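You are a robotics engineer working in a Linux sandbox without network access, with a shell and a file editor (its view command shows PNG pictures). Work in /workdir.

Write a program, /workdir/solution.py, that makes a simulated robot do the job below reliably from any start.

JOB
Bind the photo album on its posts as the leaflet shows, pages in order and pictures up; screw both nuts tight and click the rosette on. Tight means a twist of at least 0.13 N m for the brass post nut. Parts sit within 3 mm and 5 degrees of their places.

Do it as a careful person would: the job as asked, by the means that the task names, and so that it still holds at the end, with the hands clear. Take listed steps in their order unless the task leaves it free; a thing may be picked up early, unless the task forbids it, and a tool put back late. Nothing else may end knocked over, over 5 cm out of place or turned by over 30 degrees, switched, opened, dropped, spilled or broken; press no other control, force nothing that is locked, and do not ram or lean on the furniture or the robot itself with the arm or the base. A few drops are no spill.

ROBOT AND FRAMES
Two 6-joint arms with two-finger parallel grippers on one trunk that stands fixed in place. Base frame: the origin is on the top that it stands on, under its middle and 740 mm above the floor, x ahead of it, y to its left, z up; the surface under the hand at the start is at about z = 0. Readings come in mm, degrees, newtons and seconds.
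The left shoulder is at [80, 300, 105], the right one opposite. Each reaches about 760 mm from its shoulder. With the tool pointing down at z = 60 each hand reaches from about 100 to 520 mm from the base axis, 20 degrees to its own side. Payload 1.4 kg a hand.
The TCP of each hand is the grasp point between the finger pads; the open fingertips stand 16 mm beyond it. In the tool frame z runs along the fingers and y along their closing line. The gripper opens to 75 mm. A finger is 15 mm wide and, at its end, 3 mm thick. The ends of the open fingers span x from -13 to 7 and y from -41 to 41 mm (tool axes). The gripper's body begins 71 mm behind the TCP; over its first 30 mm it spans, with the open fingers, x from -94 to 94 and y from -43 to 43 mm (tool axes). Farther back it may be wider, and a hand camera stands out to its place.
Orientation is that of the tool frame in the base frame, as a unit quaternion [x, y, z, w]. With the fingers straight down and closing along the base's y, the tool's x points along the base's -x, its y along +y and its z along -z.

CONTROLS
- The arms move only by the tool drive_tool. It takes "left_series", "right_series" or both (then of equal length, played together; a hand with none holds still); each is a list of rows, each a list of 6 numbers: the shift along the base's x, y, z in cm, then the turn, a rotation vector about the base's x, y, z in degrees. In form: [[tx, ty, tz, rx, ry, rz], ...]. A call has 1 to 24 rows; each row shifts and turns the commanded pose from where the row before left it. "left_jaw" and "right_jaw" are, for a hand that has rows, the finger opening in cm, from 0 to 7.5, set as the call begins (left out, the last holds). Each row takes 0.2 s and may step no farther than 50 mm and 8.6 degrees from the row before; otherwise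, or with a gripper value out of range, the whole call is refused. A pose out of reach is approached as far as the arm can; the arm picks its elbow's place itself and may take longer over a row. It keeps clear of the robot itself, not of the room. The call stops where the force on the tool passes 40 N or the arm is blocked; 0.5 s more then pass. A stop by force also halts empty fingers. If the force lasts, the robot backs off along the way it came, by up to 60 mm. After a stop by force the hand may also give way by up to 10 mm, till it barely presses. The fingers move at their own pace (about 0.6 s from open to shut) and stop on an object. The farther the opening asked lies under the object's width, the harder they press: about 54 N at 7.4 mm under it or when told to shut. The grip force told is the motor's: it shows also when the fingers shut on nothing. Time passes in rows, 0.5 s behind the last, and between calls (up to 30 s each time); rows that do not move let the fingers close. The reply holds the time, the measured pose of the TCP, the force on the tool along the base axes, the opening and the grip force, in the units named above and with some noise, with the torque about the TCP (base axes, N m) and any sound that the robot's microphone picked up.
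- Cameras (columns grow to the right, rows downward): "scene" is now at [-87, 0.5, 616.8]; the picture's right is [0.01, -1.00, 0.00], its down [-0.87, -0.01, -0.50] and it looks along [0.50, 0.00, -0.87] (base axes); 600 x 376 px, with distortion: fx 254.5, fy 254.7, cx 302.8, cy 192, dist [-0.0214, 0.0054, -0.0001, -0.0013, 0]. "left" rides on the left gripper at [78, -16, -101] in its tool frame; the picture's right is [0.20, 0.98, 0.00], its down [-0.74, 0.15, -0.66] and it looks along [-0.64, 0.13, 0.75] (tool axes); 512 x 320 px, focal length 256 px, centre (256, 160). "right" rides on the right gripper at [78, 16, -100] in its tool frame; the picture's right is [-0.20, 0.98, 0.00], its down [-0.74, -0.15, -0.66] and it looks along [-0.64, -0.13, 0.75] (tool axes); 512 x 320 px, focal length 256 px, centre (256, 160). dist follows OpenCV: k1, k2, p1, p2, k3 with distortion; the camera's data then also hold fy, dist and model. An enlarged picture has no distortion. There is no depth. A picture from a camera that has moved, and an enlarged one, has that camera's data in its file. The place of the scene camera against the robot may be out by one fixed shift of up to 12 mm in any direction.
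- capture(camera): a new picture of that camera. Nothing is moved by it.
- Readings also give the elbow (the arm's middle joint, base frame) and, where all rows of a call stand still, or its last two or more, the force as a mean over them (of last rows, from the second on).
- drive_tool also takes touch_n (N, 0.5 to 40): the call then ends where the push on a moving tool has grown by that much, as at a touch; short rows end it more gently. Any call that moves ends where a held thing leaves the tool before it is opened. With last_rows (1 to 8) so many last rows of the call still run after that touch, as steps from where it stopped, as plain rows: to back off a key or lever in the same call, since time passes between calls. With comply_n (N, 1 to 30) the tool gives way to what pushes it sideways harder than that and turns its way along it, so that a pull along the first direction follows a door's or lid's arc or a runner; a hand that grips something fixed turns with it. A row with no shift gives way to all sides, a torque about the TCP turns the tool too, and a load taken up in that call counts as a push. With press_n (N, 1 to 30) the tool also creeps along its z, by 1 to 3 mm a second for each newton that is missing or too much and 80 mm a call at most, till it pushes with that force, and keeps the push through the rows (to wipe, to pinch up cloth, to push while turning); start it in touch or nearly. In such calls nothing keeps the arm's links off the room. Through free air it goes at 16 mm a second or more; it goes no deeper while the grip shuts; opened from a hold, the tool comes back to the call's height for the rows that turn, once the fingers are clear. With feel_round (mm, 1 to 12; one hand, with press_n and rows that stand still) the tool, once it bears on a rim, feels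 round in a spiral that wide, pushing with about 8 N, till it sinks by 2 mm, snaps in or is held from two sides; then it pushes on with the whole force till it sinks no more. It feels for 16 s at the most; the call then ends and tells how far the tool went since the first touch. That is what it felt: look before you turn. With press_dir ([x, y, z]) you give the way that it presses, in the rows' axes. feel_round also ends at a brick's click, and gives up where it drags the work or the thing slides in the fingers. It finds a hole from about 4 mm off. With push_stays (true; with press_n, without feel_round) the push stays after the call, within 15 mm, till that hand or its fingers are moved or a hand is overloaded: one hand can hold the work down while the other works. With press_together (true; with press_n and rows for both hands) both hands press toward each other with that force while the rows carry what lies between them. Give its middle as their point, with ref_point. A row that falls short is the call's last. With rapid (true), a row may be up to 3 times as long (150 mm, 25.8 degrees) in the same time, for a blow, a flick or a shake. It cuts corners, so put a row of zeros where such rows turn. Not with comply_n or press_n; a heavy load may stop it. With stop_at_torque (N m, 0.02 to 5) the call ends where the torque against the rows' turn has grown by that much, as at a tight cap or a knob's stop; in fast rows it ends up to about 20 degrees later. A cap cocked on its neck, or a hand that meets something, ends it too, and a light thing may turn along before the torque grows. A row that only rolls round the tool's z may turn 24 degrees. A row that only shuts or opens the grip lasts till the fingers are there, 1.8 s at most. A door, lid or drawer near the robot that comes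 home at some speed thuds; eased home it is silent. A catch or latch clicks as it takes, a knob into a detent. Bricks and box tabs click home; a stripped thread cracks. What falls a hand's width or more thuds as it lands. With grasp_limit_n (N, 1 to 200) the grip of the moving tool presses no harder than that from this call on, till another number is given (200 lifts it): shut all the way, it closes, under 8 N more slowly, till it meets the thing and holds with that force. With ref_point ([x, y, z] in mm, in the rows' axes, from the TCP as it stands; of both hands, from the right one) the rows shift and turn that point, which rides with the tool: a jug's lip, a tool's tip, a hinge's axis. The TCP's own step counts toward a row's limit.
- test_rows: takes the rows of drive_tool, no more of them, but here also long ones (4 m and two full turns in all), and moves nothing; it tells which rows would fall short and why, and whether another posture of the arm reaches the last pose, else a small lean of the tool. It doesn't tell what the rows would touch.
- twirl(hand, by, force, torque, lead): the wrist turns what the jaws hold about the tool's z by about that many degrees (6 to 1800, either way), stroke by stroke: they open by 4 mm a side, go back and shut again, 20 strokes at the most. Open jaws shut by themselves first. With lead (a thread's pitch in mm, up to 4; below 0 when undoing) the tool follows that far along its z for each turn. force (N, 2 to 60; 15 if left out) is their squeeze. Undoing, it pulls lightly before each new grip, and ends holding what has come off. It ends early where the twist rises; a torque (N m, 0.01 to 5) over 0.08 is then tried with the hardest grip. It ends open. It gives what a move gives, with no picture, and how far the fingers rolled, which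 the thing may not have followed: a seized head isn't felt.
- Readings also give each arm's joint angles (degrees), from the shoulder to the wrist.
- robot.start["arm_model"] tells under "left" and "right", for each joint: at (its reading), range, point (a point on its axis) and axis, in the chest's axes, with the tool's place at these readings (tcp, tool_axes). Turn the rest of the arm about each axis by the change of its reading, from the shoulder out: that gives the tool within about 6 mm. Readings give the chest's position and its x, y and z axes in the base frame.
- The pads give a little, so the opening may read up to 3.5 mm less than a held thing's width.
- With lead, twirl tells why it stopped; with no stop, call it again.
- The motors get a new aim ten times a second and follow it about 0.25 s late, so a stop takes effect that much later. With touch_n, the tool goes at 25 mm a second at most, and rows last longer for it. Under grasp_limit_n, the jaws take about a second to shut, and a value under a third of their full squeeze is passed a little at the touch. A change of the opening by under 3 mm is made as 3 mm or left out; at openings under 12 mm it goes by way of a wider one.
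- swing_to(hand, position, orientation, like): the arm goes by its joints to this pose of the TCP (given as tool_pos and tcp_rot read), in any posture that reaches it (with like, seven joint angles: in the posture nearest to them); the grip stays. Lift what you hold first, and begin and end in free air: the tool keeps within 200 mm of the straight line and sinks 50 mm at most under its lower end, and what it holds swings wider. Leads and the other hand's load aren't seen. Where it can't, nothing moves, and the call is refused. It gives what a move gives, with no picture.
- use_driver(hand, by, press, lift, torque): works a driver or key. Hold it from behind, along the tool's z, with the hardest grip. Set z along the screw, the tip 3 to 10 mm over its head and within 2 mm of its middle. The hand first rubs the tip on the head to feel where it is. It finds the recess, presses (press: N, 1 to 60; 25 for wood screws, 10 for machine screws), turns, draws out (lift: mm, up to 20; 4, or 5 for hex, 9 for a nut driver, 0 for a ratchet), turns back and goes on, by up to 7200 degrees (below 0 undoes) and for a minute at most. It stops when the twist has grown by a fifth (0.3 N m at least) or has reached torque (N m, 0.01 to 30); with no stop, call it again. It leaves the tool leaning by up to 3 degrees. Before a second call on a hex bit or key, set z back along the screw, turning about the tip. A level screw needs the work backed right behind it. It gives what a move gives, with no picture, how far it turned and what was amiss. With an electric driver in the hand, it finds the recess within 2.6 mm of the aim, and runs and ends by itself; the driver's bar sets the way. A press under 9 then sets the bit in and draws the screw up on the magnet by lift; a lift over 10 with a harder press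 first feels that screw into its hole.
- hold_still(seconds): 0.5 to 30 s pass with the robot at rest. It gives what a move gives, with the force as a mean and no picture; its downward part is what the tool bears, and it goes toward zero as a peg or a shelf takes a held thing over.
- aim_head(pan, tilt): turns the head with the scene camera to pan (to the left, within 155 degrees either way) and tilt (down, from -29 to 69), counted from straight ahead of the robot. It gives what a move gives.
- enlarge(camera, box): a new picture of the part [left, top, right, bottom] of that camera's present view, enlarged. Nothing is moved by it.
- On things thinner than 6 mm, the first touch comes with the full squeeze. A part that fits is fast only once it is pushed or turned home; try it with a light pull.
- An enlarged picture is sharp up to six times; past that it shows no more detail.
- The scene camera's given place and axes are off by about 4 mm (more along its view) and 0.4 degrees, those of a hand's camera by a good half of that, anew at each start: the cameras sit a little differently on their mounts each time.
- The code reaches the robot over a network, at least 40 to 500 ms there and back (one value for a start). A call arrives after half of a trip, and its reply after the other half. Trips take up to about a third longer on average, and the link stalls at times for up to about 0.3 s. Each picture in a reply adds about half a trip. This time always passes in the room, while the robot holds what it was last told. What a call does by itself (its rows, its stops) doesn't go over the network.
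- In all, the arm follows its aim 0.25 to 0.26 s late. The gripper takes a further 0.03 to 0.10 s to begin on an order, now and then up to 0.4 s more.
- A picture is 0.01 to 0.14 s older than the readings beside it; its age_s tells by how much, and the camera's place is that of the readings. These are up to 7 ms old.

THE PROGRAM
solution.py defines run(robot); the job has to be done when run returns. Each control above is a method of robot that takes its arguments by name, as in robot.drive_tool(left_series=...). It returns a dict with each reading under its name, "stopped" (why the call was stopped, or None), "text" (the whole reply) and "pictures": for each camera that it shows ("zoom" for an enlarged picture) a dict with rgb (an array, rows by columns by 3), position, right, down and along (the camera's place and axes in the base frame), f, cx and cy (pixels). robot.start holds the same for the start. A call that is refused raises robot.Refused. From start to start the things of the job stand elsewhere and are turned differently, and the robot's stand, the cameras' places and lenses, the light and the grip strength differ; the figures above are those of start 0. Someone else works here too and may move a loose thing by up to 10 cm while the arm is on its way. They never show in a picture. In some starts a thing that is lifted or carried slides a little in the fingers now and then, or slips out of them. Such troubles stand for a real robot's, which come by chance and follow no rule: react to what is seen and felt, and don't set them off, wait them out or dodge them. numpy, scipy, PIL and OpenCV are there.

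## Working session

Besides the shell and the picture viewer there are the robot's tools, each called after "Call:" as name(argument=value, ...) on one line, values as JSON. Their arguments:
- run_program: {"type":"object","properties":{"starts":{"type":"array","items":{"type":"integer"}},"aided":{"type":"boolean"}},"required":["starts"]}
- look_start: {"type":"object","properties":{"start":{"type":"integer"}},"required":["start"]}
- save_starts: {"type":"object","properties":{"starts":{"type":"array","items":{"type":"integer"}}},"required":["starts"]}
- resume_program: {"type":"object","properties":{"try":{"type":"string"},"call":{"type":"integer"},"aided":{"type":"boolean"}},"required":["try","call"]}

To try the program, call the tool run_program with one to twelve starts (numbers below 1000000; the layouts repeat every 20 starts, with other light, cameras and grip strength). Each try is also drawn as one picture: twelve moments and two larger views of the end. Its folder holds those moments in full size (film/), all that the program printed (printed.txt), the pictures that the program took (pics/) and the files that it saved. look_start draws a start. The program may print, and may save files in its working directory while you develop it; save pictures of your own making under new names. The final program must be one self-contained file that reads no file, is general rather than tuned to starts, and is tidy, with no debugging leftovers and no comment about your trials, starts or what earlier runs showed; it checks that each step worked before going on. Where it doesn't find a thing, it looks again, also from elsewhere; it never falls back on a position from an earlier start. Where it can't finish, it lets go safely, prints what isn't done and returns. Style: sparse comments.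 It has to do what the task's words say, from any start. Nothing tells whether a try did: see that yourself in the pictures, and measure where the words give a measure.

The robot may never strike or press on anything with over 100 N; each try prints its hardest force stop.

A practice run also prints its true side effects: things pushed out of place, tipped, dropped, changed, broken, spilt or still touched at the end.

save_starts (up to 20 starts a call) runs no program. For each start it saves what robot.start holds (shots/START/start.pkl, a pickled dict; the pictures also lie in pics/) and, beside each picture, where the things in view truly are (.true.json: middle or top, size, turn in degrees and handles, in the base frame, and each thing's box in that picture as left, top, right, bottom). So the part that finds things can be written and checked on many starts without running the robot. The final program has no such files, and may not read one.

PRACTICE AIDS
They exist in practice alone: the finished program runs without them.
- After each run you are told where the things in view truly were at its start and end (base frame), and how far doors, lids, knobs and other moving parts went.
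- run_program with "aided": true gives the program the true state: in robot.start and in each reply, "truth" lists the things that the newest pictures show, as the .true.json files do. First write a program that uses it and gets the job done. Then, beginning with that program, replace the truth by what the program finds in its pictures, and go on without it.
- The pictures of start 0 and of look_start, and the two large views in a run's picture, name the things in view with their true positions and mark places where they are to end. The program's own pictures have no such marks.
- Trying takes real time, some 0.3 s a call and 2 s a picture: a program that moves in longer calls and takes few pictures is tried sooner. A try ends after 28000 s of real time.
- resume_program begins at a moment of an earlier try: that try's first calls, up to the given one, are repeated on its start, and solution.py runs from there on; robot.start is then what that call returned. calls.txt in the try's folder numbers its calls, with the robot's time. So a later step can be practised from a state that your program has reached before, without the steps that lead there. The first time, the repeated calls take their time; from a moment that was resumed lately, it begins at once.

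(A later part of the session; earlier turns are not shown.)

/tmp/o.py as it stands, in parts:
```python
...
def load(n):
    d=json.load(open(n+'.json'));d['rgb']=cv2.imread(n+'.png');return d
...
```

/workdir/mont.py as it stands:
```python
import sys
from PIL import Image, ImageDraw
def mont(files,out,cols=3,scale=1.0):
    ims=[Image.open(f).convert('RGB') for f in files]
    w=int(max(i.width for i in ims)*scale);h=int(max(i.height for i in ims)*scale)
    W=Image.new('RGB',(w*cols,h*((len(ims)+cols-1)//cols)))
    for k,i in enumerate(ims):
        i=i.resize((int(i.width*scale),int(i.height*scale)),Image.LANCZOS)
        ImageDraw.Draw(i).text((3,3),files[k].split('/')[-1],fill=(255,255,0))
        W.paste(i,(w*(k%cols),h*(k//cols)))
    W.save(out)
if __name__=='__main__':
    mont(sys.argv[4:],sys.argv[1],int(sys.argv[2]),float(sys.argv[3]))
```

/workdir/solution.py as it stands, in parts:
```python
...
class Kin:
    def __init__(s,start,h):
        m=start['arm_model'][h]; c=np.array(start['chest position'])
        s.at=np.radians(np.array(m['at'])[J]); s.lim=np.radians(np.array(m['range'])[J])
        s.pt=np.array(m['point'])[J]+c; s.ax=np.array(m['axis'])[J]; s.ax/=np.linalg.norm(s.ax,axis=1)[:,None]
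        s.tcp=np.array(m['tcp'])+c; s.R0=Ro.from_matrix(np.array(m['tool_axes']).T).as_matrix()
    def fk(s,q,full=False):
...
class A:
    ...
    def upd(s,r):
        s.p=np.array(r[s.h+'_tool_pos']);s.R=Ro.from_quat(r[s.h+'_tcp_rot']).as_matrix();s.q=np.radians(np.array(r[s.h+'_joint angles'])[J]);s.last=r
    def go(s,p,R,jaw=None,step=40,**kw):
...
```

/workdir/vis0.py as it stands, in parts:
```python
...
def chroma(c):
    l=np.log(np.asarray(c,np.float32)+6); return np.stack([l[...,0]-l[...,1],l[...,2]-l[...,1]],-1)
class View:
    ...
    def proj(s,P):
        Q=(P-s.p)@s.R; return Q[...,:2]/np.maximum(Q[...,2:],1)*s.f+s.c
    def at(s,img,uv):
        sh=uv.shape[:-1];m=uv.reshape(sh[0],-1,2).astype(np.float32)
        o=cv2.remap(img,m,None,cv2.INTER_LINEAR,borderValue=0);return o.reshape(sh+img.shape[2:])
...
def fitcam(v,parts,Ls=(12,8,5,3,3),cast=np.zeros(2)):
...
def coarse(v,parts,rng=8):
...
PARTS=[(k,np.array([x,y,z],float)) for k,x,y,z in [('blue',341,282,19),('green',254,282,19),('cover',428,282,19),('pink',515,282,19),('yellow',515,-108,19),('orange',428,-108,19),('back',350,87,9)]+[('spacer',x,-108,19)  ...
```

View /tmp/a.png

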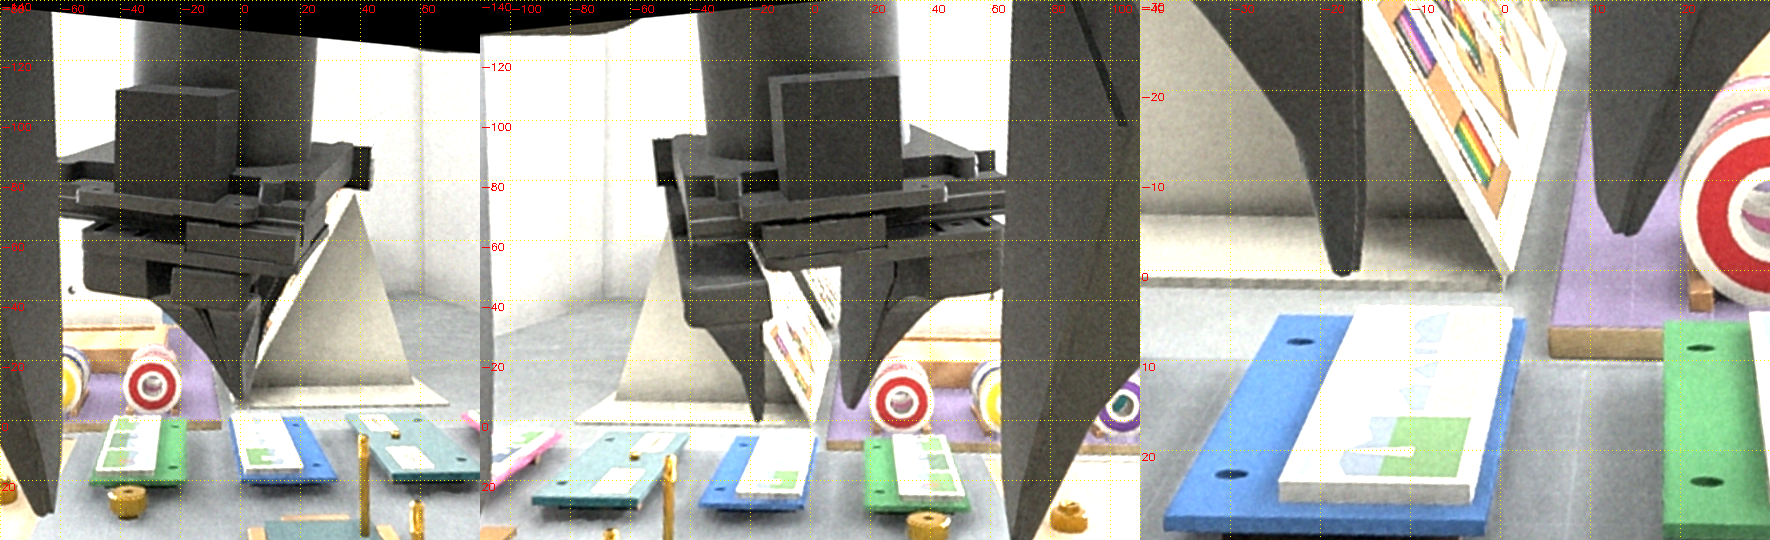

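View /tmp/b.png

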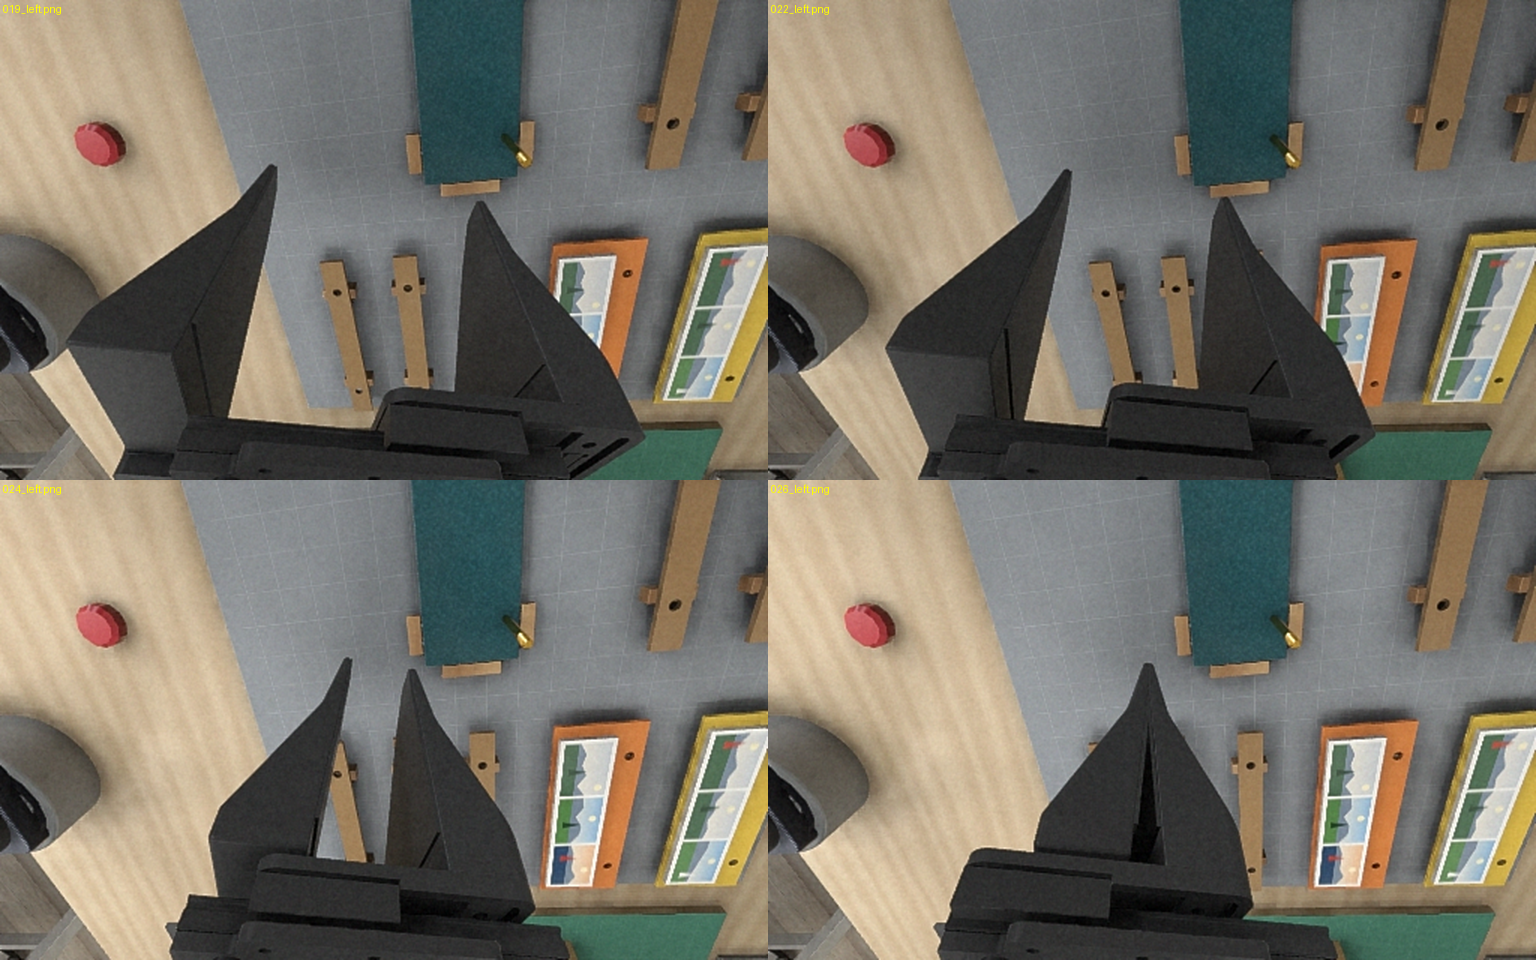

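```bash
cd /workdir; tail -14 runs/007_start14/calls.txt; cat runs/007_start14/printed.txt | head; ls runs/007_start14/film;  python3 mont.py /tmp/b.png 3 0.8 $(ls runs/007_start14/film/* | tail -6)
```

```text
21 12.2 s drive_tool
22 12.3 s capture
23 13.3 s drive_tool
24 13.4 s capture
25 16.6 s drive_tool
26 16.7 s capture
27 16.8 s enlarge
28 17.8 s drive_tool
29 17.9 s enlarge
30 18.0 s enlarge
31 20.7 s drive_tool
32 20.7 s enlarge
33 20.9 s capture
34 21.0 s enlarge
75.0
55.9
21.1
0.0
00_0s.png
01_0s.png
02_6s.png
03_6s.png
04_11s.png
05_11s.png
06_17s.png
07_17s.png
08_21s.png
09_21s.png
10_21s.png
11_21s.png
```

View /tmp/b.png

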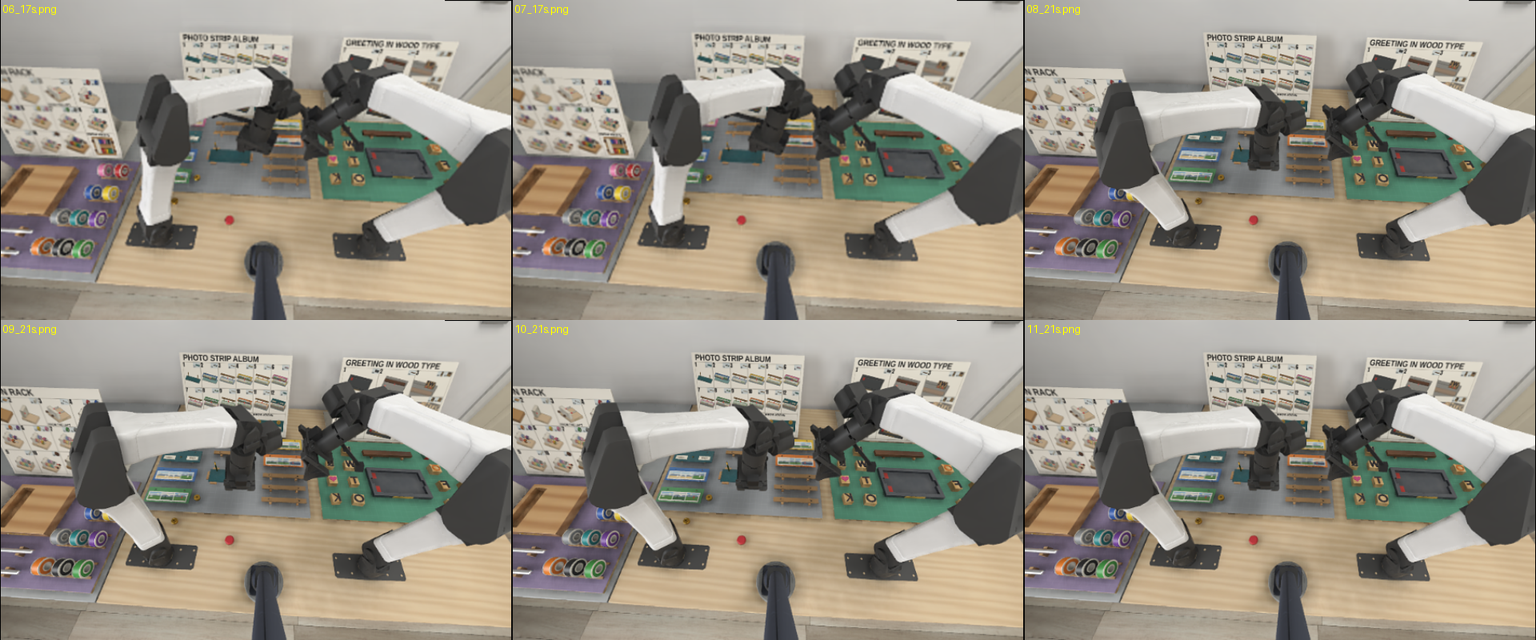

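```bash
cd /workdir; cat runs/007_start14/calls.txt | tr '\n' ';'; echo; for f in 014 019 026; do cat runs/007_start14/pics/${f}_left.json; echo; done; tail -12 runs/007_start14/solution.py
```

```text
1 1.7 s drive_tool;2 1.7 s capture;3 1.9 s enlarge;4 2.0 s enlarge;5 3.2 s drive_tool;6 3.3 s capture;7 3.4 s enlarge;8 3.5 s enlarge;9 5.5 s drive_tool;10 5.6 s capture;11 5.7 s enlarge;12 7.3 s drive_tool;13 7.4 s capture;14 7.5 s enlarge;15 7.6 s enlarge;16 9.3 s drive_tool;17 10.0 s drive_tool;18 10.1 s capture;19 11.2 s drive_tool;20 11.2 s capture;21 12.2 s drive_tool;22 12.3 s capture;23 13.3 s drive_tool;24 13.4 s capture;25 16.6 s drive_tool;26 16.7 s capture;27 16.8 s enlarge;28 17.8 s drive_tool;29 17.9 s enlarge;30 18.0 s enlarge;31 20.7 s drive_tool;32 20.7 s enlarge;33 20.9 s capture;34 21.0 s enlarge;
{"position": [298.2, 283.6, 212.6], "right": [0.9438, 0.3305, 0.0034], "down": [0.1894, -0.5492, 0.8139], "along": [0.2709, -0.7675, -0.5809], "f": 255.9, "cx": 256.0, "cy": 160.0, "age_s": 0.027}
{"position": [311.5, 145.5, 236.1], "right": [0.9948, -0.0942, -0.0397], "down": [-0.0618, -0.8635, 0.5006], "along": [-0.0815, -0.4956, -0.8648], "f": 255.9, "cx": 256.0, "cy": 160.0, "age_s": 0.034}
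{"position": [312.5, 145.0, 235.5], "right": [0.9946, -0.0939, -0.0447], "down": [-0.0595, -0.8662, 0.4962], "along": [-0.0853, -0.4908, -0.8671], "f": 255.9, "cx": 256.0, "cy": 160.0, "age_s": 0.034}
    zoom(robot,'left',p,[168,292,7],70);zoom(robot,'left',p,[250,234,16],70)
    a.go([215,290,70],orient(0,-20));p=cap('left')
    zoom(robot,'left',p,[168,292,7],70);zoom(robot,'left',p,[250,234,16],70)
    a.go([190,130,80],orient(-50,-10));p=cap('left');zoom(robot,'left',p,[115,108,6],70)
    a.go([330,200,120],orient(-65,-25));p=cap('left');zoom(robot,'left',p,[370,187,45],70);zoom(robot,'left',p,[370,87,45],70)
    a.go([300,100,110],orient(-90,0))
    for g in (75,56,21,0):
        a.go(a.cp,a.cR,jaw=g);cap('left');print(a.last['left_finger_gap'])
    b.go([300,-110,150],orient(90,-40));p=cap('right');zoom(robot,'right',p,[300,100,150],130)
    a.go(a.cp,orient(0,0),jaw=30);zoom(robot,'right',p,[320,100,150],130);zoom(robot,'right',p,[300,100,110],45)
    a.go(a.cp,orient(-90,0));zoom(robot,'right',p,[300,100,110],45)
    p=cap('scene');zoom(robot,'scene',p,[300,100,170],90)
```

```bash
cd /workdir
cat > /tmp/f.py <<'E'
import sys;sys.path.insert(0,'/workdir')
import pickle,cv2,numpy as np
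from kin import *
np.set_printoptions(suppress=True,linewidth=200)
for h in ('left','right'):
  T=[];rows=[]
  for i in range(20):
    s=pickle.load(open(f'/workdir/shots/{i}/start.pkl','rb'));p=s['pictures'][h]
    R=Ro.from_quat(s[h+'_tcp_rot']).as_matrix();t=np.array(s[h+'_tool_pos'])
    Rc=np.array([p['right'],p['down'],p['along']]).T
    mp=R.T@(p['position']-t);mR=R.T@Rc
    uv=[]
    for y in(-39,39):
        Q=mR.T@(np.array([0,y,16.])-mp);uv.append(Q[:2]/Q[2]*p['f']+[p['cx'],p['cy']])
    if i<8:print(h,i,mp.round(1),mR[:,2].round(3),p['f'],p['cx'],p['cy'],np.round(uv,1).ravel(),[k for k in p if k in('dist','fy')])
    im=[]
    for u in uv:
        M=np.array([[4,0,60-4*u[0]],[0,4,50-4*u[1]]]);c=cv2.warpAffine(p['rgb'][...,::-1],M,(120,130),flags=cv2.INTER_CUBIC);cv2.circle(c,(60,50),2,(0,255,255),-1);im.append(c)
    rows.append(np.vstack(im))
  cv2.imwrite(f'/tmp/{h}.png',np.hstack(rows[:14]))
cv2.imwrite('/tmp/a.png',np.vstack([cv2.imread('/tmp/left.png'),cv2.imread('/tmp/right.png')]))
E
python3 /tmp/f.py
```

```text
left 0 [  78.4  -15.  -101.2] [-0.642  0.132  0.755] 255.9 256.0 160.0 [181.9 117.5 321.1 141.3] []
left 1 [  79.3  -15.9 -101.6] [-0.643  0.135  0.754] 255.9 256.0 160.0 [182.9 118.4 321.  142.1] []
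left 2 [  79.   -16.8 -101.4] [-0.644  0.133  0.753] 255.9 256.0 160.0 [185.2 118.  323.4 141.9] []
left 3 [  77.9  -15.2 -101.6] [-0.642  0.135  0.754] 255.9 256.0 160.0 [181.8 116.  320.9 139.9] []
left 4 [  77.8  -17.1 -101.7] [-0.643  0.132  0.755] 255.9 256.0 160.0 [186.2 116.7 324.8 140.4] []
left 5 [  78.5  -17.  -101.5] [-0.643  0.132  0.755] 255.9 256.0 160.0 [185.8 117.7 324.2 141.6] []
left 6 [  77.6  -15.6 -101.8] [-0.642  0.135  0.755] 255.9 256.0 160.0 [182.4 115.5 321.5 139.6] []
left 7 [  77.1  -15.9 -101.6] [-0.642  0.135  0.755] 255.9 256.0 160.0 [183.1 115.2 322.6 139.1] []
right 0 [  78.2   15.5 -100.4] [-0.643 -0.132  0.755] 255.9 256.0 160.0 [189.7 141.9 329.5 118. ] []
right 1 [  77.7   15.9 -100.5] [-0.644 -0.132  0.754] 255.9 256.0 160.0 [188.7 140.7 328.7 116.9] []
right 2 [  77.4   16.6 -100.4] [-0.644 -0.134  0.753] 255.9 256.0 160.0 [187.7 140.5 327.7 116.8] []
right 3 [  78.8   15.2 -100.6] [-0.642 -0.133  0.755] 255.9 256.0 160.0 [190.8 142.4 330.1 118.6] []
right 4 [  78.2   16.9 -100.6] [-0.642 -0.134  0.755] 255.9 256.0 160.0 [187.9 142.2 327.1 118.4] []
right 5 [  77.5   16.4 -100.4] [-0.644 -0.133  0.753] 255.9 256.0 160.0 [187.9 140.7 327.9 116.7] []
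right 6 [  79.2   16.1 -100.1] [-0.644 -0.133  0.754] 255.9 256.0 160.0 [189.3 143.5 328.4 119.4] []
right 7 [  78.8   16.2 -100.4] [-0.643 -0.133  0.754] 255.9 256.0 160.0 [189.  142.8 328.2 119. ] []
```

View /tmp/a.png

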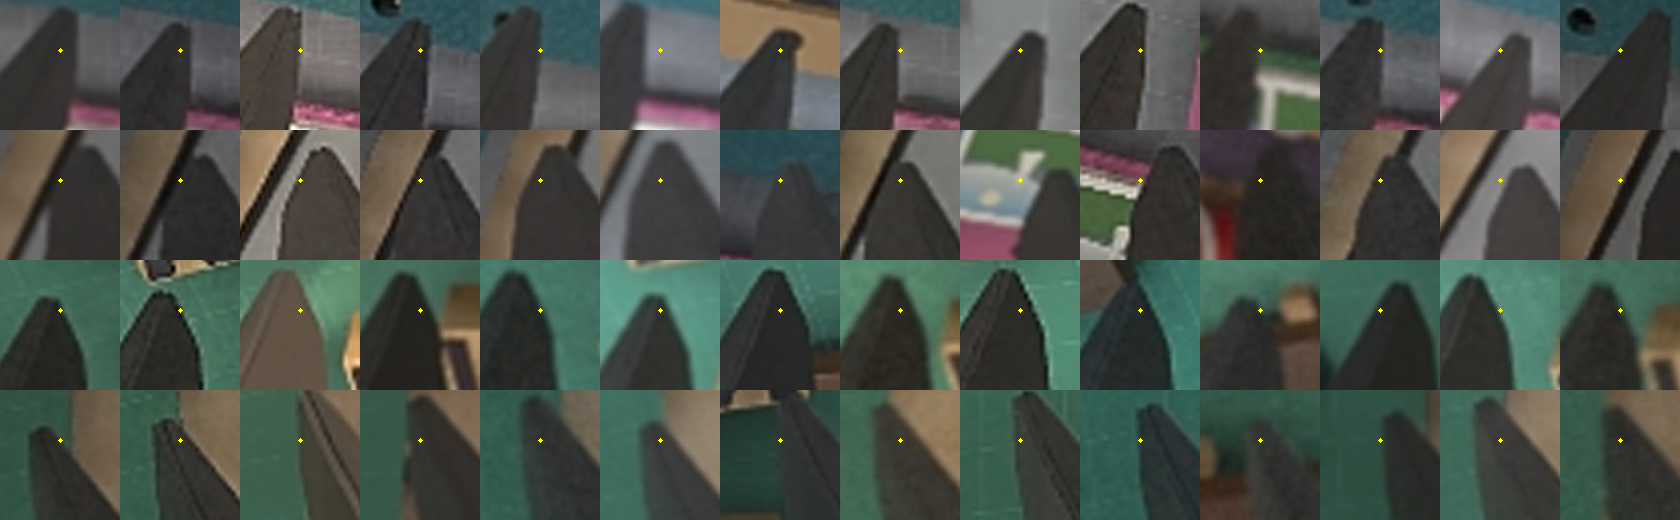

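```bash
cd /workdir; cat > /tmp/g.py <<'E'
import sys;sys.path.insert(0,'/workdir')
import pickle,json
from vis0 import *
np.set_printoptions(suppress=True,linewidth=220)
out={}
for i in range(20):
    s=pickle.load(open(f'/workdir/shots/{i}/start.pkl','rb'));p=s['pictures']['scene'];T=json.load(open(f'/workdir/shots/{i}/pics/000_scene.true.json'))['things']
    b=[t for t in T if t['name'].startswith('blue')][0]['centre'];o=np.array([b[0]-341,b[1]-282,0])
    parts=[(k,q+o) for k,q in PARTS]
    K=np.array([[p['f'],0,p['cx']],[0,p['fy'],p['cy']],[0,0,1]]);p=dict(p);p['rgb']=cv2.undistort(p['rgb'],K,p['dist'])
    v=View(p);coarse(v,parts,2);fitcam(v,parts,(4,3,2))
    def col(P): return np.median(v.at(v.rgb,v.proj(P)),0)
    ys=np.linspace(-40,40,21)
    mat=col(np.c_[280+0*ys,87+ys,9+0*ys]+o);row={'mat':mat,'table':col(np.c_[150+0*ys,ys-60,0*ys]+o*[1,0,0])}
    for k,q in parts: row[k]=col(q+np.c_[0*ys+(0 if k in('spacer','back') else 20),ys,0*ys+3])
    for t in T:
        if 'nut' in t['name'] or 'rosette' in t['name']:
            a=np.arange(12)*.52;row[t['name'][:3]+'_']=col(np.array(t['centre'])+np.c_[6*np.cos(a),6*np.sin(a),0*a+4])
    print(i,mat.round(),chroma(mat).round(2),end=' | ')
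    for k,c in row.items(): out.setdefault(k,[]).append(np.r_[chroma(c)-chroma(mat),np.log(c.mean()/mat.mean())])
print()
for k,a in out.items():
    a=np.array(a);print(k,np.median(a,0).round(2),np.percentile(a,10,axis=0).round(2),np.percentile(a,90,axis=0).round(2))
E
python3 /tmp/g.py
```

```text
0 [123. 130. 134.] [-0.05  0.03] | 1 [126. 129. 134.] [-0.02  0.03] | 2 [151. 140. 133.] [ 0.07 -0.05] | 3 [121. 125. 130.] [-0.03  0.04] | 4 [117. 123. 131.] [-0.05  0.06] | 5 [160. 167. 179.] [-0.04  0.07] | 6 [127. 133. 139.] [-0.05  0.04] | 7 [118. 122. 122.] [-0.04 -0.01] | 8 [130. 135. 138.] [-0.04  0.02] | 9 [105. 102. 100.] [ 0.02 -0.03] | 10 [118. 121. 128.] [-0.03  0.05] | 11 [118. 118. 123.] [0.01 0.04] | 12 [179. 183. 179.] [-0.02 -0.02] | 13 [119. 118. 122.] [0.   0.03] | 14 [159. 159. 160.] [-0.  0.] | 15 [134. 131. 134.] [0.02 0.02] | 16 [137. 136. 135.] [ 0.01 -0.01] | 17 [138. 137. 139.] [0.   0.01] | 18 [121. 119. 121.] [0.02 0.01] | 19 [108. 115. 122.] [-0.06  0.06] | 
mat [0. 0. 0.] [0. 0. 0.] [0. 0. 0.]
table [ 0.14 -0.22  0.19] [ 0.12 -0.24  0.14] [ 0.16 -0.21  0.28]
blue [-0.3   0.31 -0.32] [-0.32  0.28 -0.36] [-0.27  0.32 -0.26]
green [-0.4  -0.36 -0.38] [-0.41 -0.37 -0.41] [-0.37 -0.33 -0.29]
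cover [-0.35  0.02 -0.65] [-0.38  0.01 -0.78] [-0.31  0.03 -0.55]
pink [ 0.51  0.19 -0.09] [ 0.44  0.15 -0.27] [ 0.53  0.21 -0.02]
yellow [ 0.17 -0.65  0.06] [ 0.15 -0.71 -0.01] [ 0.18 -0.6   0.15]
orange [ 0.48 -0.5  -0.1 ] [ 0.44 -0.54 -0.16] [ 0.49 -0.45 -0.05]
back [-0.45  0.02 -0.59] [-0.49  0.02 -0.62] [-0.43  0.03 -0.51]
spacer [ 0.23 -0.32 -0.22] [ 0.2  -0.33 -0.25] [ 0.24 -0.29 -0.16]
bra_ [ 0.24 -0.69 -0.26] [ 0.21 -0.79 -0.53] [ 0.25 -0.61 -0.13]
red_ [ 1.02  0.03 -0.33] [ 0.75 -0.   -0.41] [ 1.12  0.06 -0.04]
```

```bash
cd /workdir; cat > /tmp/h.py <<'E'
import numpy as np
R=np.array([[.205,.978,0],[-.738,.155,-.657],[-.643,.133,.754]]).T;mp=np.array([78.3,-16,-101.5])
def ray(u):
    u=(np.array(u)+.5)/1.5-.5;d=R@np.array([(u[0]-256)/255.9,(u[1]-160)/255.9,1]);return d/np.linalg.norm(d)
def tri(a,b,dy):
    A=np.zeros((3,3));B=np.zeros(3)
    for u,o in((a,mp),(b,mp-[0,dy,0])):
        d=ray(u);M=np.eye(3)-np.outer(d,d);A+=M;B+=M@o
    return np.linalg.solve(A,B).round(1)
for n,a,b in(('tip',(273,166),(348,179)),('knee',(232,212),(322,228)),('outer',(69,345),(210,357)),('outer2',(88,317),(219,328)),('infront',(172,352),(313,372))):print(n,tri(a,b,27))
for n,a,b in(('tip',(481,202),(413,190)),('knee',(514,253),(438,238)),('out2',(603,355),(511,350)),('outer',(645,435),(535,430)),('infront',(560,400),(450,390)),('back',(467,228),(400,212))):print(n,tri(a,b,-27))
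E
python3 /tmp/h.py
```

```text
tip [  1.5 -40.8  19.4]
knee [  1.1 -46.6  -9.4]
outer [  0.6 -64.3 -57. ]
outer2 [  0.2 -64.8 -49.7]
infront [  6.8 -42.6 -60.6]
tip [ 1.8 37.8 19.6]
knee [ 0.8 45.  -6. ]
out2 [ -0.7  61.5 -43.6]
outer [  1.8  60.1 -65.5]
infront [  1.   42.2 -58.3]
back [-6.3 34.3 13.9]
```

```bash
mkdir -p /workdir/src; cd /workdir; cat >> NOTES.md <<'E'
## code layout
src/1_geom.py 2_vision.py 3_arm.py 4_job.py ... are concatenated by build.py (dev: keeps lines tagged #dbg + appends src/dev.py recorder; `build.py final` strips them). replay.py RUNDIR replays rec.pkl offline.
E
cat > src/1_geom.py <<'E'
"""Binds the photo album: threads pages, spacers and cover on the posts, screws both nuts down, clicks the rosette on.

Lengths are in mm, poses are 4 x 4 matrices in the base frame. A flat part's origin is the middle of its
underside, with x toward its holes; a round part's origin is the middle of its underside, with z as its axis.
"""
import cv2
import numpy as np
from scipy.spatial.transform import Rotation

LEAFLET = ['blue', 'spacer', 'yellow', 'spacer', 'pink', 'spacer', 'green', 'spacer', 'orange', 'spacer', 'cover']
TABLE, MAT, RAILS = 0.0, 9.0, 19.0
POSTS = np.array([[20.0, -50.0], [20.0, 50.0]])
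POST_TOP = 57.0
STUD = np.array([-7.0, 0.0])
FINGERTIP = 16.0
UP = np.array([0.0, 0.0, 1.0])


class Trouble(Exception):
    pass


def unit(v):
    return v / (np.linalg.norm(v, axis=-1, keepdims=True) + 1e-12)


def turn(vector):
    return cv2.Rodrigues(np.asarray(vector, float))[0]


def turn_of(R):
    return Rotation.from_matrix(R[:3, :3]).as_rotvec()


def pose(p=(0, 0, 0), R=np.eye(3)):
    T = np.eye(4)
    T[:3, :3], T[:3, 3] = R, p
    return T


def spin(x=0.0, y=0.0, z=0.0):
    return pose(R=turn(np.radians([x, y, z])))


def shift(x=0.0, y=0.0, z=0.0):
    return pose((x, y, z))


def inv(T):
    return pose(-T[:3, :3].T @ T[:3, 3], T[:3, :3].T)


def carry(T, points):
    return np.asarray(points, float) @ T[:3, :3].T + T[:3, 3]


def nudge(T, d):
    """Shifts a pose by d[:3] and turns it about its own origin by d[3:], both in base axes."""
    return pose(T[:3, 3] + d[:3], turn(d[3:]) @ T[:3, :3])


def between(A, B):
    return np.r_[B[:3, 3] - A[:3, 3], turn_of(B[:3, :3] @ A[:3, :3].T)]


def apart(A, B):
    d = between(A, B)
    return np.linalg.norm(d[:3]), np.degrees(np.linalg.norm(d[3:]))


def heading(T):
    return np.degrees(np.arctan2(T[1, 0], T[0, 0]))


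def lean(T):
    return np.degrees(np.arccos(np.clip(T[2, 2], -1, 1)))


def level(T):
    return shift(*T[:3, 3]) @ spin(z=heading(T))


def pointing(yaw, tilt=0.0):
    """Tool orientation: fingers down, turned by yaw, then tilted about the closing line (below 0 lowers the camera)."""
    return spin(z=yaw) @ spin(y=180) @ spin(y=tilt)


def spread(mm, degrees):
    """Covariance of a pose from its standard deviations."""
    return np.diag(np.r_[np.ones(3) * mm, np.radians(np.ones(3) * degrees)] ** 2)


def block(xs, ys, zs):
    return np.array([[x, y, z] for x in xs for y in ys for z in zs], float)


def lathe(profile, at=(0, 0), n=32):
    a = np.arange(n) * 2 * np.pi / n
    return np.vstack([np.c_[at[0] + r * np.cos(a), at[1] + r * np.sin(a), np.full(n, z)] for r, z in profile])
E
cat > src/2_vision.py <<'E'


# Colours as (log red/green, log blue/green), relative to the grey mat.
HUES = dict(blue=(-0.36, 0.37), yellow=(0.19, -0.78), pink=(0.6, 0.25), green=(-0.48, -0.43), orange=(0.54, -0.6),
            cover=(-0.5, 0.03), back=(-0.5, 0.03), spacer=(0.27, -0.39), posts=(0.26, -0.8), nut=(0.28, -0.95),
            rosette=(1.05, 0.05))
PAGES = ('blue', 'yellow', 'pink', 'green', 'orange')
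PHOTO = ((-24, 10), (-67, 67))
LABELS = [((-17, 1), (22, 66)), ((-17, 1), (-66, -22))]


def half_width(kind):
    return 8.0 if kind == 'spacer' else 28.0


def thickness(kind):
    return dict(spacer=4.0, cover=4.0, back=4.0, nut=14.0, rosette=12.0).get(kind, 3.0)


def holes(kind):
    return POSTS - [20.0 * (kind == 'spacer'), 0]


def shapes(kind):
    """Convex pieces whose outlines show in a picture: the 'body', an 'inlay' of other colour, or a 'hole'."""
    if kind == 'posts':
        tip = [(2.4, POST_TOP - 10), (2.4, POST_TOP - 1.5), (1.4, POST_TOP)]
        return [('tip', lathe(tip, at, 16)) for at in POSTS]
    if kind == 'nut':
        return [('body', lathe([(6.5, 0), (10.4, 3.5), (10.4, 13), (9.6, 14)]))]
    if kind == 'rosette':
        return [('body', lathe([(13.6, 0), (13.6, 9), (11, 12)]))]
    w, t = half_width(kind), thickness(kind)
    out = [('body', block((-w, w), (-75, 75), (0, t)))]
    if kind != 'back':
        out += [('hole', lathe([(3.1, t)], at, 24)) for at in holes(kind)]
    if kind in PAGES:
        out.append(('inlay', block(*PHOTO, (t, t + 4))))
    if kind == 'cover':
        out += [('inlay', block(*label, (t,))) for label in LABELS]
    return out


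def chroma(rgb):
    log = np.log(np.maximum(rgb, 0) + 6)
    return np.stack([log[..., 0] - log[..., 1], log[..., 2] - log[..., 1]], -1)


def likeness(colours, hue):
    """0 to 1: how well chroma values fit a hue, with more room in saturation than in tint."""
    size = np.linalg.norm(hue)
    along = colours @ hue / size ** 2
    across = colours @ np.array([-hue[1], hue[0]]) / size / (0.05 + 0.2 * size)
    return np.clip((along - 0.35) / 0.35, 0, 1) * np.clip((2.1 - along) / 0.5, 0, 1) * np.exp(-0.5 * across ** 2)


class Thing:
    def __init__(self, kind, T):
        self.kind, self.T = kind, T
        self.shapes = shapes(kind) if kind in HUES else []

    @property
    def p(self):
        return self.T[:3, 3]

    def points(self):
        return carry(self.T, np.vstack([points for _, points in self.shapes]))


class View:
    """A picture. Its camera is a Thing that several views may share."""

    def __init__(self, picture, camera, cast):
        self.rgb = picture['rgb'].astype(np.float32)
        self.f, self.centre = picture['f'], np.array([picture['cx'], picture['cy']], float)
        self.camera, self.cast = camera, cast
        self.size = np.array(self.rgb.shape[1::-1])
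        self.clear = np.ones(self.rgb.shape[:2], np.float32)

    def project(self, points):
        q = (points - self.camera.p) @ self.camera.T[:3, :3]
        return q[..., :2] / np.maximum(q[..., 2:], 1) * self.f + self.centre - 0.5, q[..., 2]

    def on_plane(self, uv, z):
        ray = self.camera.T[:3, :3] @ np.r_[(np.asarray(uv) + 0.5 - self.centre) / self.f, 1]
        return self.camera.p + ray * (z - self.camera.p[2]) / min(ray[2], -1e-3)

    def sample(self, image, uv):
        grid = uv.reshape(len(uv), -1, 2).astype(np.float32)
        return cv2.remap(image, grid, None, cv2.INTER_LINEAR).reshape(uv.shape[:-1] + image.shape[2:])

    def sees(self, points):
        uv, depth = self.project(np.atleast_2d(points))
        return (self.sample(self.clear, uv) > 0.99) & (depth > 15)

    def hide(self, points, margin=3):
        uv, depth = self.project(points)
        if depth.max() > 10:
            hull = cv2.convexHull(np.clip(uv, -8000, 8000).round().astype(np.int32))
            cv2.fillConvexPoly(self.clear, hull, 0)
            cv2.polylines(self.clear, [hull], True, 0, 2 * margin)

    def colours(self, rgb):
        return chroma(rgb) - self.cast

    def plan(self, xs, ys, z):
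        """The picture laid flat on a level plane (rows along x, columns along y), and where it is valid."""
        uv, depth = self.project(np.stack([*np.meshgrid(xs, ys, indexing='ij'), np.full((len(xs), len(ys)), z)], -1))
        return self.sample(self.rgb, uv), self.sample(self.clear, uv) * (depth > 15)

    def outline(self, points, step):
        """Points along the outline of a convex piece, their outward normals in the picture, and their segments."""
        uv, depth = self.project(points)
        if depth.min() < 5 or (uv.max(0) < 0).any() or (uv.min(0) > self.size).any():
            return None
        a = cv2.convexHull(uv.astype(np.float32), returnPoints=False)[:, 0]
        b = np.roll(a, -1)
        length = np.linalg.norm(uv[b] - uv[a], axis=1) + 1e-9
        ends = np.cumsum(length)
        step = np.clip(ends[-1] / 20, 1.0, step)
        s = np.arange(step / 2, ends[-1], max(step, ends[-1] / 600))
        k = np.searchsorted(ends, s)
        t = 1 - (ends[k] - s) / length[k]
        if len(points) <= 8:
            straight = np.minimum(t, 1 - t) * length[k] > 2
            k, t = k[straight], t[straight]
        a, b = a[k], b[k]
        t = t * depth[a] / (t * depth[a] + (1 - t) * depth[b])
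        normal = unit(uv[b] - uv[a]) @ np.array([[0, -1], [1, 0]])
        normal *= np.sign(((uv[a] - uv.mean(0)) * normal).sum(1))[:, None]
        return points[a] + (points[b] - points[a]) * t[:, None], normal, a, b


class Edges:
    """Where the outlines of one thing are found in one view."""

    def __init__(self, view, thing, reach):
        self.view, self.thing = view, thing
        hue, rows, self.tried, self.holes = np.array(HUES[thing.kind]), [np.zeros((0, 8))], 0, []
        for role, local in thing.shapes:
            points = carry(thing.T, local)
            found = view.outline(points, 4.0)
            if found is None or (role in ('hole', 'inlay') and (view.camera.p - thing.p) @ thing.T[:3, 2] < 0):
                continue
            X, normal, a, b = found
            low = np.maximum(local[a, 2], local[b, 2]) < local[:, 2].min() + 0.01
            low &= np.ptp(local[:, 2]) > 0
            keep = view.sees(X) & ~(low & (role == 'tip')) if len(X) else np.zeros(0, bool)
            if keep.sum() < 4:
                continue
            X, normal, low = X[keep], normal[keep] * (1 if role in ('body', 'tip') else -1), low[keep]
            uv, depth = view.project(X)
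            span = min(reach, 3.0) if role == 'hole' else reach
            offset, good = self.search(uv, normal, np.clip(span * view.f / np.median(depth), 2, 40), hue, role)
            weight = np.where(low, 0.3, 1.0) * dict(tip=2.0, hole=1.5).get(role, 1.0)
            rows.append(np.c_[carry(inv(thing.T), X), uv + normal * offset[:, None], normal, weight][good])
            self.tried += len(X)
            if role == 'hole':
                self.holes.append(good.mean())
        rows = np.vstack(rows)
        self.local, self.uv, self.normal, self.weight = rows[:, :3], rows[:, 3:5], rows[:, 5:7], rows[:, 7]

    def search(self, uv, normal, span, hue, role):
        view = self.view
        s = np.arange(-np.ceil(span) - 3, np.ceil(span) + 3.1, 0.5)
        tangent = normal[:, ::-1] * [1, -1]
        grid = (uv[:, None, None] + normal[:, None, None] * s[:, None, None]
                + tangent[:, None, None] * np.array([-1.0, 0, 1])[:, None])
        rgb, clear = view.sample(view.rgb, grid).mean(2), view.sample(view.clear, grid).min(2) > 0.99
        like = likeness(view.colours(rgb), hue)
        if role == 'hole':
            light = np.log(rgb.sum(2) + 18)
            like = like * np.exp(-0.5 * ((light - np.median(light[:, :4])) / 0.14) ** 2)
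        inner, outer = (rgb[:, 1:-11] + rgb[:, 3:-9]) / 2, (rgb[:, 9:-3] + rgb[:, 11:-1]) / 2
        step = (like[:, 1:-11] + like[:, 3:-9] - like[:, 9:-3] - like[:, 11:-1]) / 2 * (clear[:, 1:-11] & clear[:, 11:-1])
        change, s = rgb[:, 5:-7] - rgb[:, 7:-5], s[6:-6]
        slope = np.maximum((change * unit(inner - outer)).sum(2), 0)
        best = (np.maximum(step, 0) ** 2 * np.sqrt(slope) * np.exp(-0.5 * (s / span) ** 2)).argmax(1)
        each = np.arange(len(uv))
        slope = np.maximum((change * unit(inner - outer)[each, best][:, None]).sum(2), 0) ** 2
        offset = s[best]
        for _ in range(2):
            w = slope * np.exp(-0.5 * (s - offset[:, None]) ** 2 / 1.2 ** 2) + 1e-12
            offset = (w * s).sum(1) / w.sum(1)
        return offset, (step[each, best] > 0.35) & (np.abs(offset - s[best]) < 2)

    def misfit(self):
        """Distances in pixels, their slopes against a shift of the points, the points, and pixels per mm."""
        view = self.view
        X = carry(self.thing.T, self.local)
        uv, depth = view.project(X)
        flat = (uv + 0.5 - view.centre) / view.f
        slope = np.c_[self.normal, -(self.normal * flat).sum(1)] @ view.camera.T[:3, :3].T * (view.f / depth)[:, None]
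        return ((uv - self.uv) * self.normal).sum(1), slope, X, view.f / depth

    def hits(self):
        r, _, _, scale = self.misfit()
        return int((np.abs(r) < np.maximum(1.0, 0.6 * scale)).sum())


class Fit:
    """Moves the free things (cameras or parts, each with a prior covariance) till the outlines match the views."""

    def __init__(self, views, things, free, reaches=(4, 2, 1, 1)):
        self.slot = {thing: slice(6 * i, 6 * i + 6) for i, thing in enumerate(free)}
        first = {thing: thing.T.copy() for thing in free}
        for reach in reaches:
            self.edges = [Edges(view, thing, reach) for view in views for thing in things]
            for _ in range(4):
                H, g = np.zeros((6 * len(free),) * 2), np.zeros(6 * len(free))
                for thing, k in self.slot.items():
                    H[k, k] = np.linalg.inv(free[thing])
                    g[k] = H[k, k] @ between(first[thing], thing.T)
                for edges in self.edges:
                    if len(edges.uv) < 4:
                        continue
                    r, slope, X, scale = edges.misfit()
                    J = np.zeros((len(r), len(g)))
                    for thing, sign in ((edges.thing, 1), (edges.view.camera, -1)):
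                        if thing in self.slot:
                            J[:, self.slot[thing]] = sign * np.c_[slope, np.cross(X - thing.p, slope)]
                    soft = np.maximum(0.5, 0.25 * reach * scale)
                    w = edges.weight / (1 + (r / soft) ** 2) / (1 + soft ** 2) * 0.8
                    H += J.T @ (J * w[:, None])
                    g += J.T @ (w * r)
                d = -np.linalg.solve(H, g) if free else g
                for thing, k in self.slot.items():
                    thing.T = nudge(thing.T, d[k])
        self.cov = np.linalg.inv(H) if free else H
        DBG.fit(self, views, things)  #dbg

    def covariance(self, thing):
        return self.cov[self.slot[thing], self.slot[thing]]

    def count(self, thing=None, view=None):
        """How many outline points were found where they belong, and which share that is of those in sight."""
        chosen = [e for e in self.edges if thing in (None, e.thing) and view in (None, e.view)]
        hits = sum(e.hits() for e in chosen)
        return hits, hits / max(1, sum(e.tried for e in chosen))

    def holds(self, thing=None, view=None, hits=30, share=0.5):
        n, part = self.count(thing, view)
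        return n >= hits and part >= share


def stencil(kind, yaw, mm):
    """Weights that add up a flat part's colour where it belongs and take it off around it and on its inlays."""
    k = np.arange(-86, 86.1, mm)
    x, y = np.moveaxis(np.stack(np.meshgrid(k, k, indexing='ij'), -1) @ spin(z=yaw)[:2, :2], -1, 0)
    w = half_width(kind)
    body = (np.abs(x) < w) & (np.abs(y) < 75)
    rim = (np.abs(x) < w + 9) & (np.abs(y) < 84) & ~((np.abs(x) < w + 3) & (np.abs(y) < 78))
    inlay = np.zeros_like(body)
    for xs, ys in [PHOTO] if kind in PAGES else LABELS if kind == 'cover' else []:
        inlay |= (x > xs[0]) & (x < xs[1]) & (y > ys[0]) & (y < ys[1])
    body &= ~inlay
    return (body / body.sum() - rim / rim.sum() - 0.7 * inlay / max(1, inlay.sum())).astype(np.float32)


def spot_flat(view, kind, xs, ys, z, most, mm=2.0):
    """Rough poses of flat parts of one kind within a region, best first."""
    xs, ys = np.arange(xs[0] - 90, xs[1] + 90, mm), np.arange(ys[0] - 90, ys[1] + 90, mm)
    rgb, clear = view.plan(xs, ys, z + thickness(kind))
    like = (likeness(view.colours(rgb), np.array(HUES[kind])) * clear).astype(np.float32)
    yaws = np.arange(-84, 96, 6) if kind in ('spacer', 'back') else np.arange(-174, 186, 6)
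    best, which = np.full(like.shape, -1.0, np.float32), np.zeros(like.shape)
    for yaw in yaws:
        score = cv2.filter2D(like, -1, stencil(kind, yaw, mm), borderType=cv2.BORDER_CONSTANT)
        which[score > best] = yaw
        best = np.maximum(best, score)
    edge = int(88 / mm)
    best[:edge], best[-edge:], best[:, :edge], best[:, -edge:] = -1, -1, -1, -1
    X, Y = np.meshgrid(xs, ys, indexing='ij')
    found = []
    while len(found) < most and best.max() > 0.2:
        i = np.unravel_index(best.argmax(), best.shape)
        T = shift(X[i], Y[i], z) @ spin(z=which[i])
        found.append(Thing(kind, T))
        local = np.abs(np.stack([X - X[i], Y - Y[i]], -1) @ T[:2, :2])
        best[(local[..., 0] < 1.6 * half_width(kind)) & (local[..., 1] < 100)] = -1
    return found


def swing_camera(view, things, degrees):
    """Coarse search for the turn of a camera that lays the things' colours on their models."""
    colours = view.colours(cv2.GaussianBlur(view.rgb, (0, 0), 1))
    a = np.radians(np.arange(-degrees, degrees + 0.1, 0.7))
    turns = view.camera.T[:3, :3] @ Rotation.from_rotvec(block(a, a, a[::3])).as_matrix()
    score = np.zeros(len(turns))
    for thing in things:
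        if thing.kind in LEAFLET + ['back']:
            like = (likeness(colours, np.array(HUES[thing.kind])) * view.clear).astype(np.float32)
            like, w, ys = cv2.GaussianBlur(like, (0, 0), 1.5), half_width(thing.kind), np.linspace(-70, 70, 8)
            for xs, along, weight in (((3 - w, w - 4), ys, 1), ((-w - 7, w + 7), ys, -0.8), ((0,), (-71, 71), 2), ((0,), (-83, 83), -2)):
                q = np.einsum('nj,kji->kni', carry(thing.T, block(xs, along, (3,))) - view.camera.p, turns)
                score += weight * view.sample(like, q[..., :2] / np.maximum(q[..., 2:], 1) * view.f + view.centre).sum(1)
    view.camera.T = pose(view.camera.p, turns[score.argmax()])


def picture_pose(picture):
    axes = np.array([picture['right'], picture['down'], picture['along']]).T
    return pose(picture['position'], Rotation.from_matrix(axes).as_matrix())


def frame(T, f, centre, size, points, most=6.0):
    """The box to enlarge so that it holds the points."""
    q = carry(inv(T), points)
    uv = q[:, :2] / np.maximum(q[:, 2:], 10) * f + centre
    low, high = np.clip(uv.min(0), 0, size), np.clip(uv.max(0), 0, size)
    half = size / 2 * np.clip(((high - low) / size).max(), 1 / most, 0.9)
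    middle = np.clip((low + high) / 2, half, size - half)
    return [int(round(v)) for v in (*(middle - half), *(middle + half))]


class Head:
    """The scene camera. Once aimed it stays put, so one corrected pose serves for all its pictures."""

    def __init__(self, robot):
        self.robot, self.cast = robot, np.zeros(2)

    def aim(self, pan, tilt):
        self.robot.aim_head(pan=pan, tilt=tilt)
        self.robot.hold_still(seconds=0.5)
        picture = self.robot.capture(camera='scene')['pictures']['scene']
        self.camera = Thing('camera', picture_pose(picture))
        self.lens = picture['f'], np.array([picture['cx'], picture['cy']]), np.array(picture['rgb'].shape[1::-1])

    def look(self, points):
        box = frame(self.camera.T, *self.lens, points)
        return View(self.robot.enlarge(camera='scene', box=box)['pictures']['zoom'], self.camera, self.cast)


def colour_cast(view, xs, ys):
    """Chroma of the grey mat, taken as the commonest nearly neutral colour in a region."""
    rgb, clear = view.plan(np.arange(*xs, 4.0), np.arange(*ys, 4.0), MAT)
    rgb = rgb[(clear > 0.99) & (rgb.mean(-1) > 60) & (rgb.max(-1) < 245)]
    colours, cast = chroma(rgb), np.zeros(2)
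    for width in (0.15, 0.1, 0.06):
        near = np.linalg.norm(colours - cast, axis=1) < width
        if near.sum() > 50:
            cast = np.median(colours[near], axis=0)
    return cast
E
cat > src/3_arm.py <<'E'


JOINTS = [0, 1, 3, 4, 5, 6]
APEX = np.array([[2.0, -39.3, 17.0], [2.0, 39.3, 17.0]])
TUCKED = np.radians([0, -15, 112, 66, 90, 0])


def gripper(gap):
    """Convex pieces of a hand, in its tool frame."""
    pieces = []
    for side in (-1, 1):
        h = gap / 2
        knee = np.vstack([block((-18, 6), (h,), (-8,)), block((-18, 3), (h + 9,), (-8,))])
        tip = np.vstack([block((4,), (h, h + 3), (17,)), block((-6,), (h, h + 3), (15,))])
        root = np.vstack([block((-60, 8), (h,), (-62,)), block((-60, 3), (h + 29,), (-62, -48))])
        pieces += [np.vstack([knee, tip]) * [1, side, 1], np.vstack([knee, root]) * [1, side, 1]]
    return pieces + [block((-80, 12), (-50, 50), (-56, -95)), block((-80, -9), (-36, 36), (-95, -190))]


class Arm:
    """One arm, with a model of how its true pose differs from its readings, learnt from its camera.

    The error terms are: joint offsets (6), sag under gravity (6), the place of the arm's foot (6),
    the camera's seat on the hand (6) and the hand's seat on the wrist (3).
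    """

    def __init__(self, robot, side):
        self.robot, self.side, self.sign = robot, side, 1 if side == 'left' else -1
        model, chest = robot.start['arm_model'][side], np.array(robot.start['chest position'])
        self.zero, self.limits = np.radians(model['at'])[JOINTS], np.radians(model['range'])[JOINTS]
        self.pivots, self.axes = np.array(model['point'])[JOINTS] + chest, unit(np.array(model['axis'])[JOINTS])
        self.home = pose(model['tcp'] + chest, Rotation.from_matrix(np.array(model['tool_axes']).T).as_matrix())
        self.errors = np.zeros(27)
        self.doubt = np.diag(np.r_[np.radians([2.5] * 6 + [0, 0.1, 0.1, 0.4, 0.8, 0]), [6, 6, 3], np.radians([0.3] * 3),
                                   [2.0] * 3, np.radians([0.25] * 3), [3.0] * 3] ** 2)
        self.take(robot.start)
        picture = robot.start['pictures'][side]
        self.mount = inv(self.reading) @ picture_pose(picture)
        self.lens = picture['f'], np.array([picture['cx'], picture['cy']]), np.array(picture['rgb'].shape[1::-1])
        self.cast, self.fix, self.views, self.load = np.zeros(2), np.eye(4), 0, None

    def take(self, reply):
        side = self.side
        self.reading = pose(reply[side + '_tool_pos'], Rotation.from_quat(reply[side + '_tcp_rot']).as_matrix())
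        self.q = np.radians(reply[side + '_joint angles'])[JOINTS]
        self.gap, self.force = reply[side + '_finger_gap'], np.array(reply[side + '_force'])
        return reply

    def chain(self, q):
        T, pivots, axes = np.eye(4), np.zeros((6, 3)), np.zeros((6, 3))
        for i in range(6):
            pivots[i], axes[i] = carry(T, self.pivots[i]), T[:3, :3] @ self.axes[i]
            R = turn(self.axes[i] * (q[i] - self.zero[i]))
            T = T @ pose(self.pivots[i] - R @ self.pivots[i], R)
        return T @ self.home, pivots, axes

    def warp(self, q, errors=None):
        """What has to be put before a read pose to give the true one."""
        errors = self.errors if errors is None else errors
        T, pivots, axes = self.chain(q)
        centres = np.vstack([(pivots[1:4] + pivots[2:5]) / 2, pivots[5], (2 * pivots[5] + T[:3, 3]) / 3])
        weights = np.array([0.015, 0.010, 0.0045, 0.004, 0.009])
        torque = np.array([(np.cross(UP, centres - pivots[i]) @ axes[i] * weights)[max(i - 1, 0):].sum() for i in range(6)])
        bent = self.chain(q + errors[:6] + errors[6:12] * (torque - [0, 8.5, 5.8, 0, 0, 0]))[0]
        foot = shift(*self.pivots[0])
        return nudge(foot, errors[12:18]) @ inv(foot) @ bent @ shift(*errors[24:27]) @ inv(T)

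    def seat(self, errors=None):
        return nudge(self.mount, (self.errors if errors is None else errors)[18:24])

    @property
    def T(self):
        return self.fix @ self.warp(self.q) @ self.reading

    def learn(self, residual, noise):
        """Kalman update of the error terms from a function that gives what a measurement misses by."""
        r = residual(self.errors)
        J = np.array([(r - residual(self.errors + 1e-4 * e)) / 1e-4 for e in np.eye(len(self.errors))]).T
        gain = self.doubt @ J.T @ np.linalg.inv(J @ self.doubt @ J.T + noise)
        self.errors = self.errors + gain @ r
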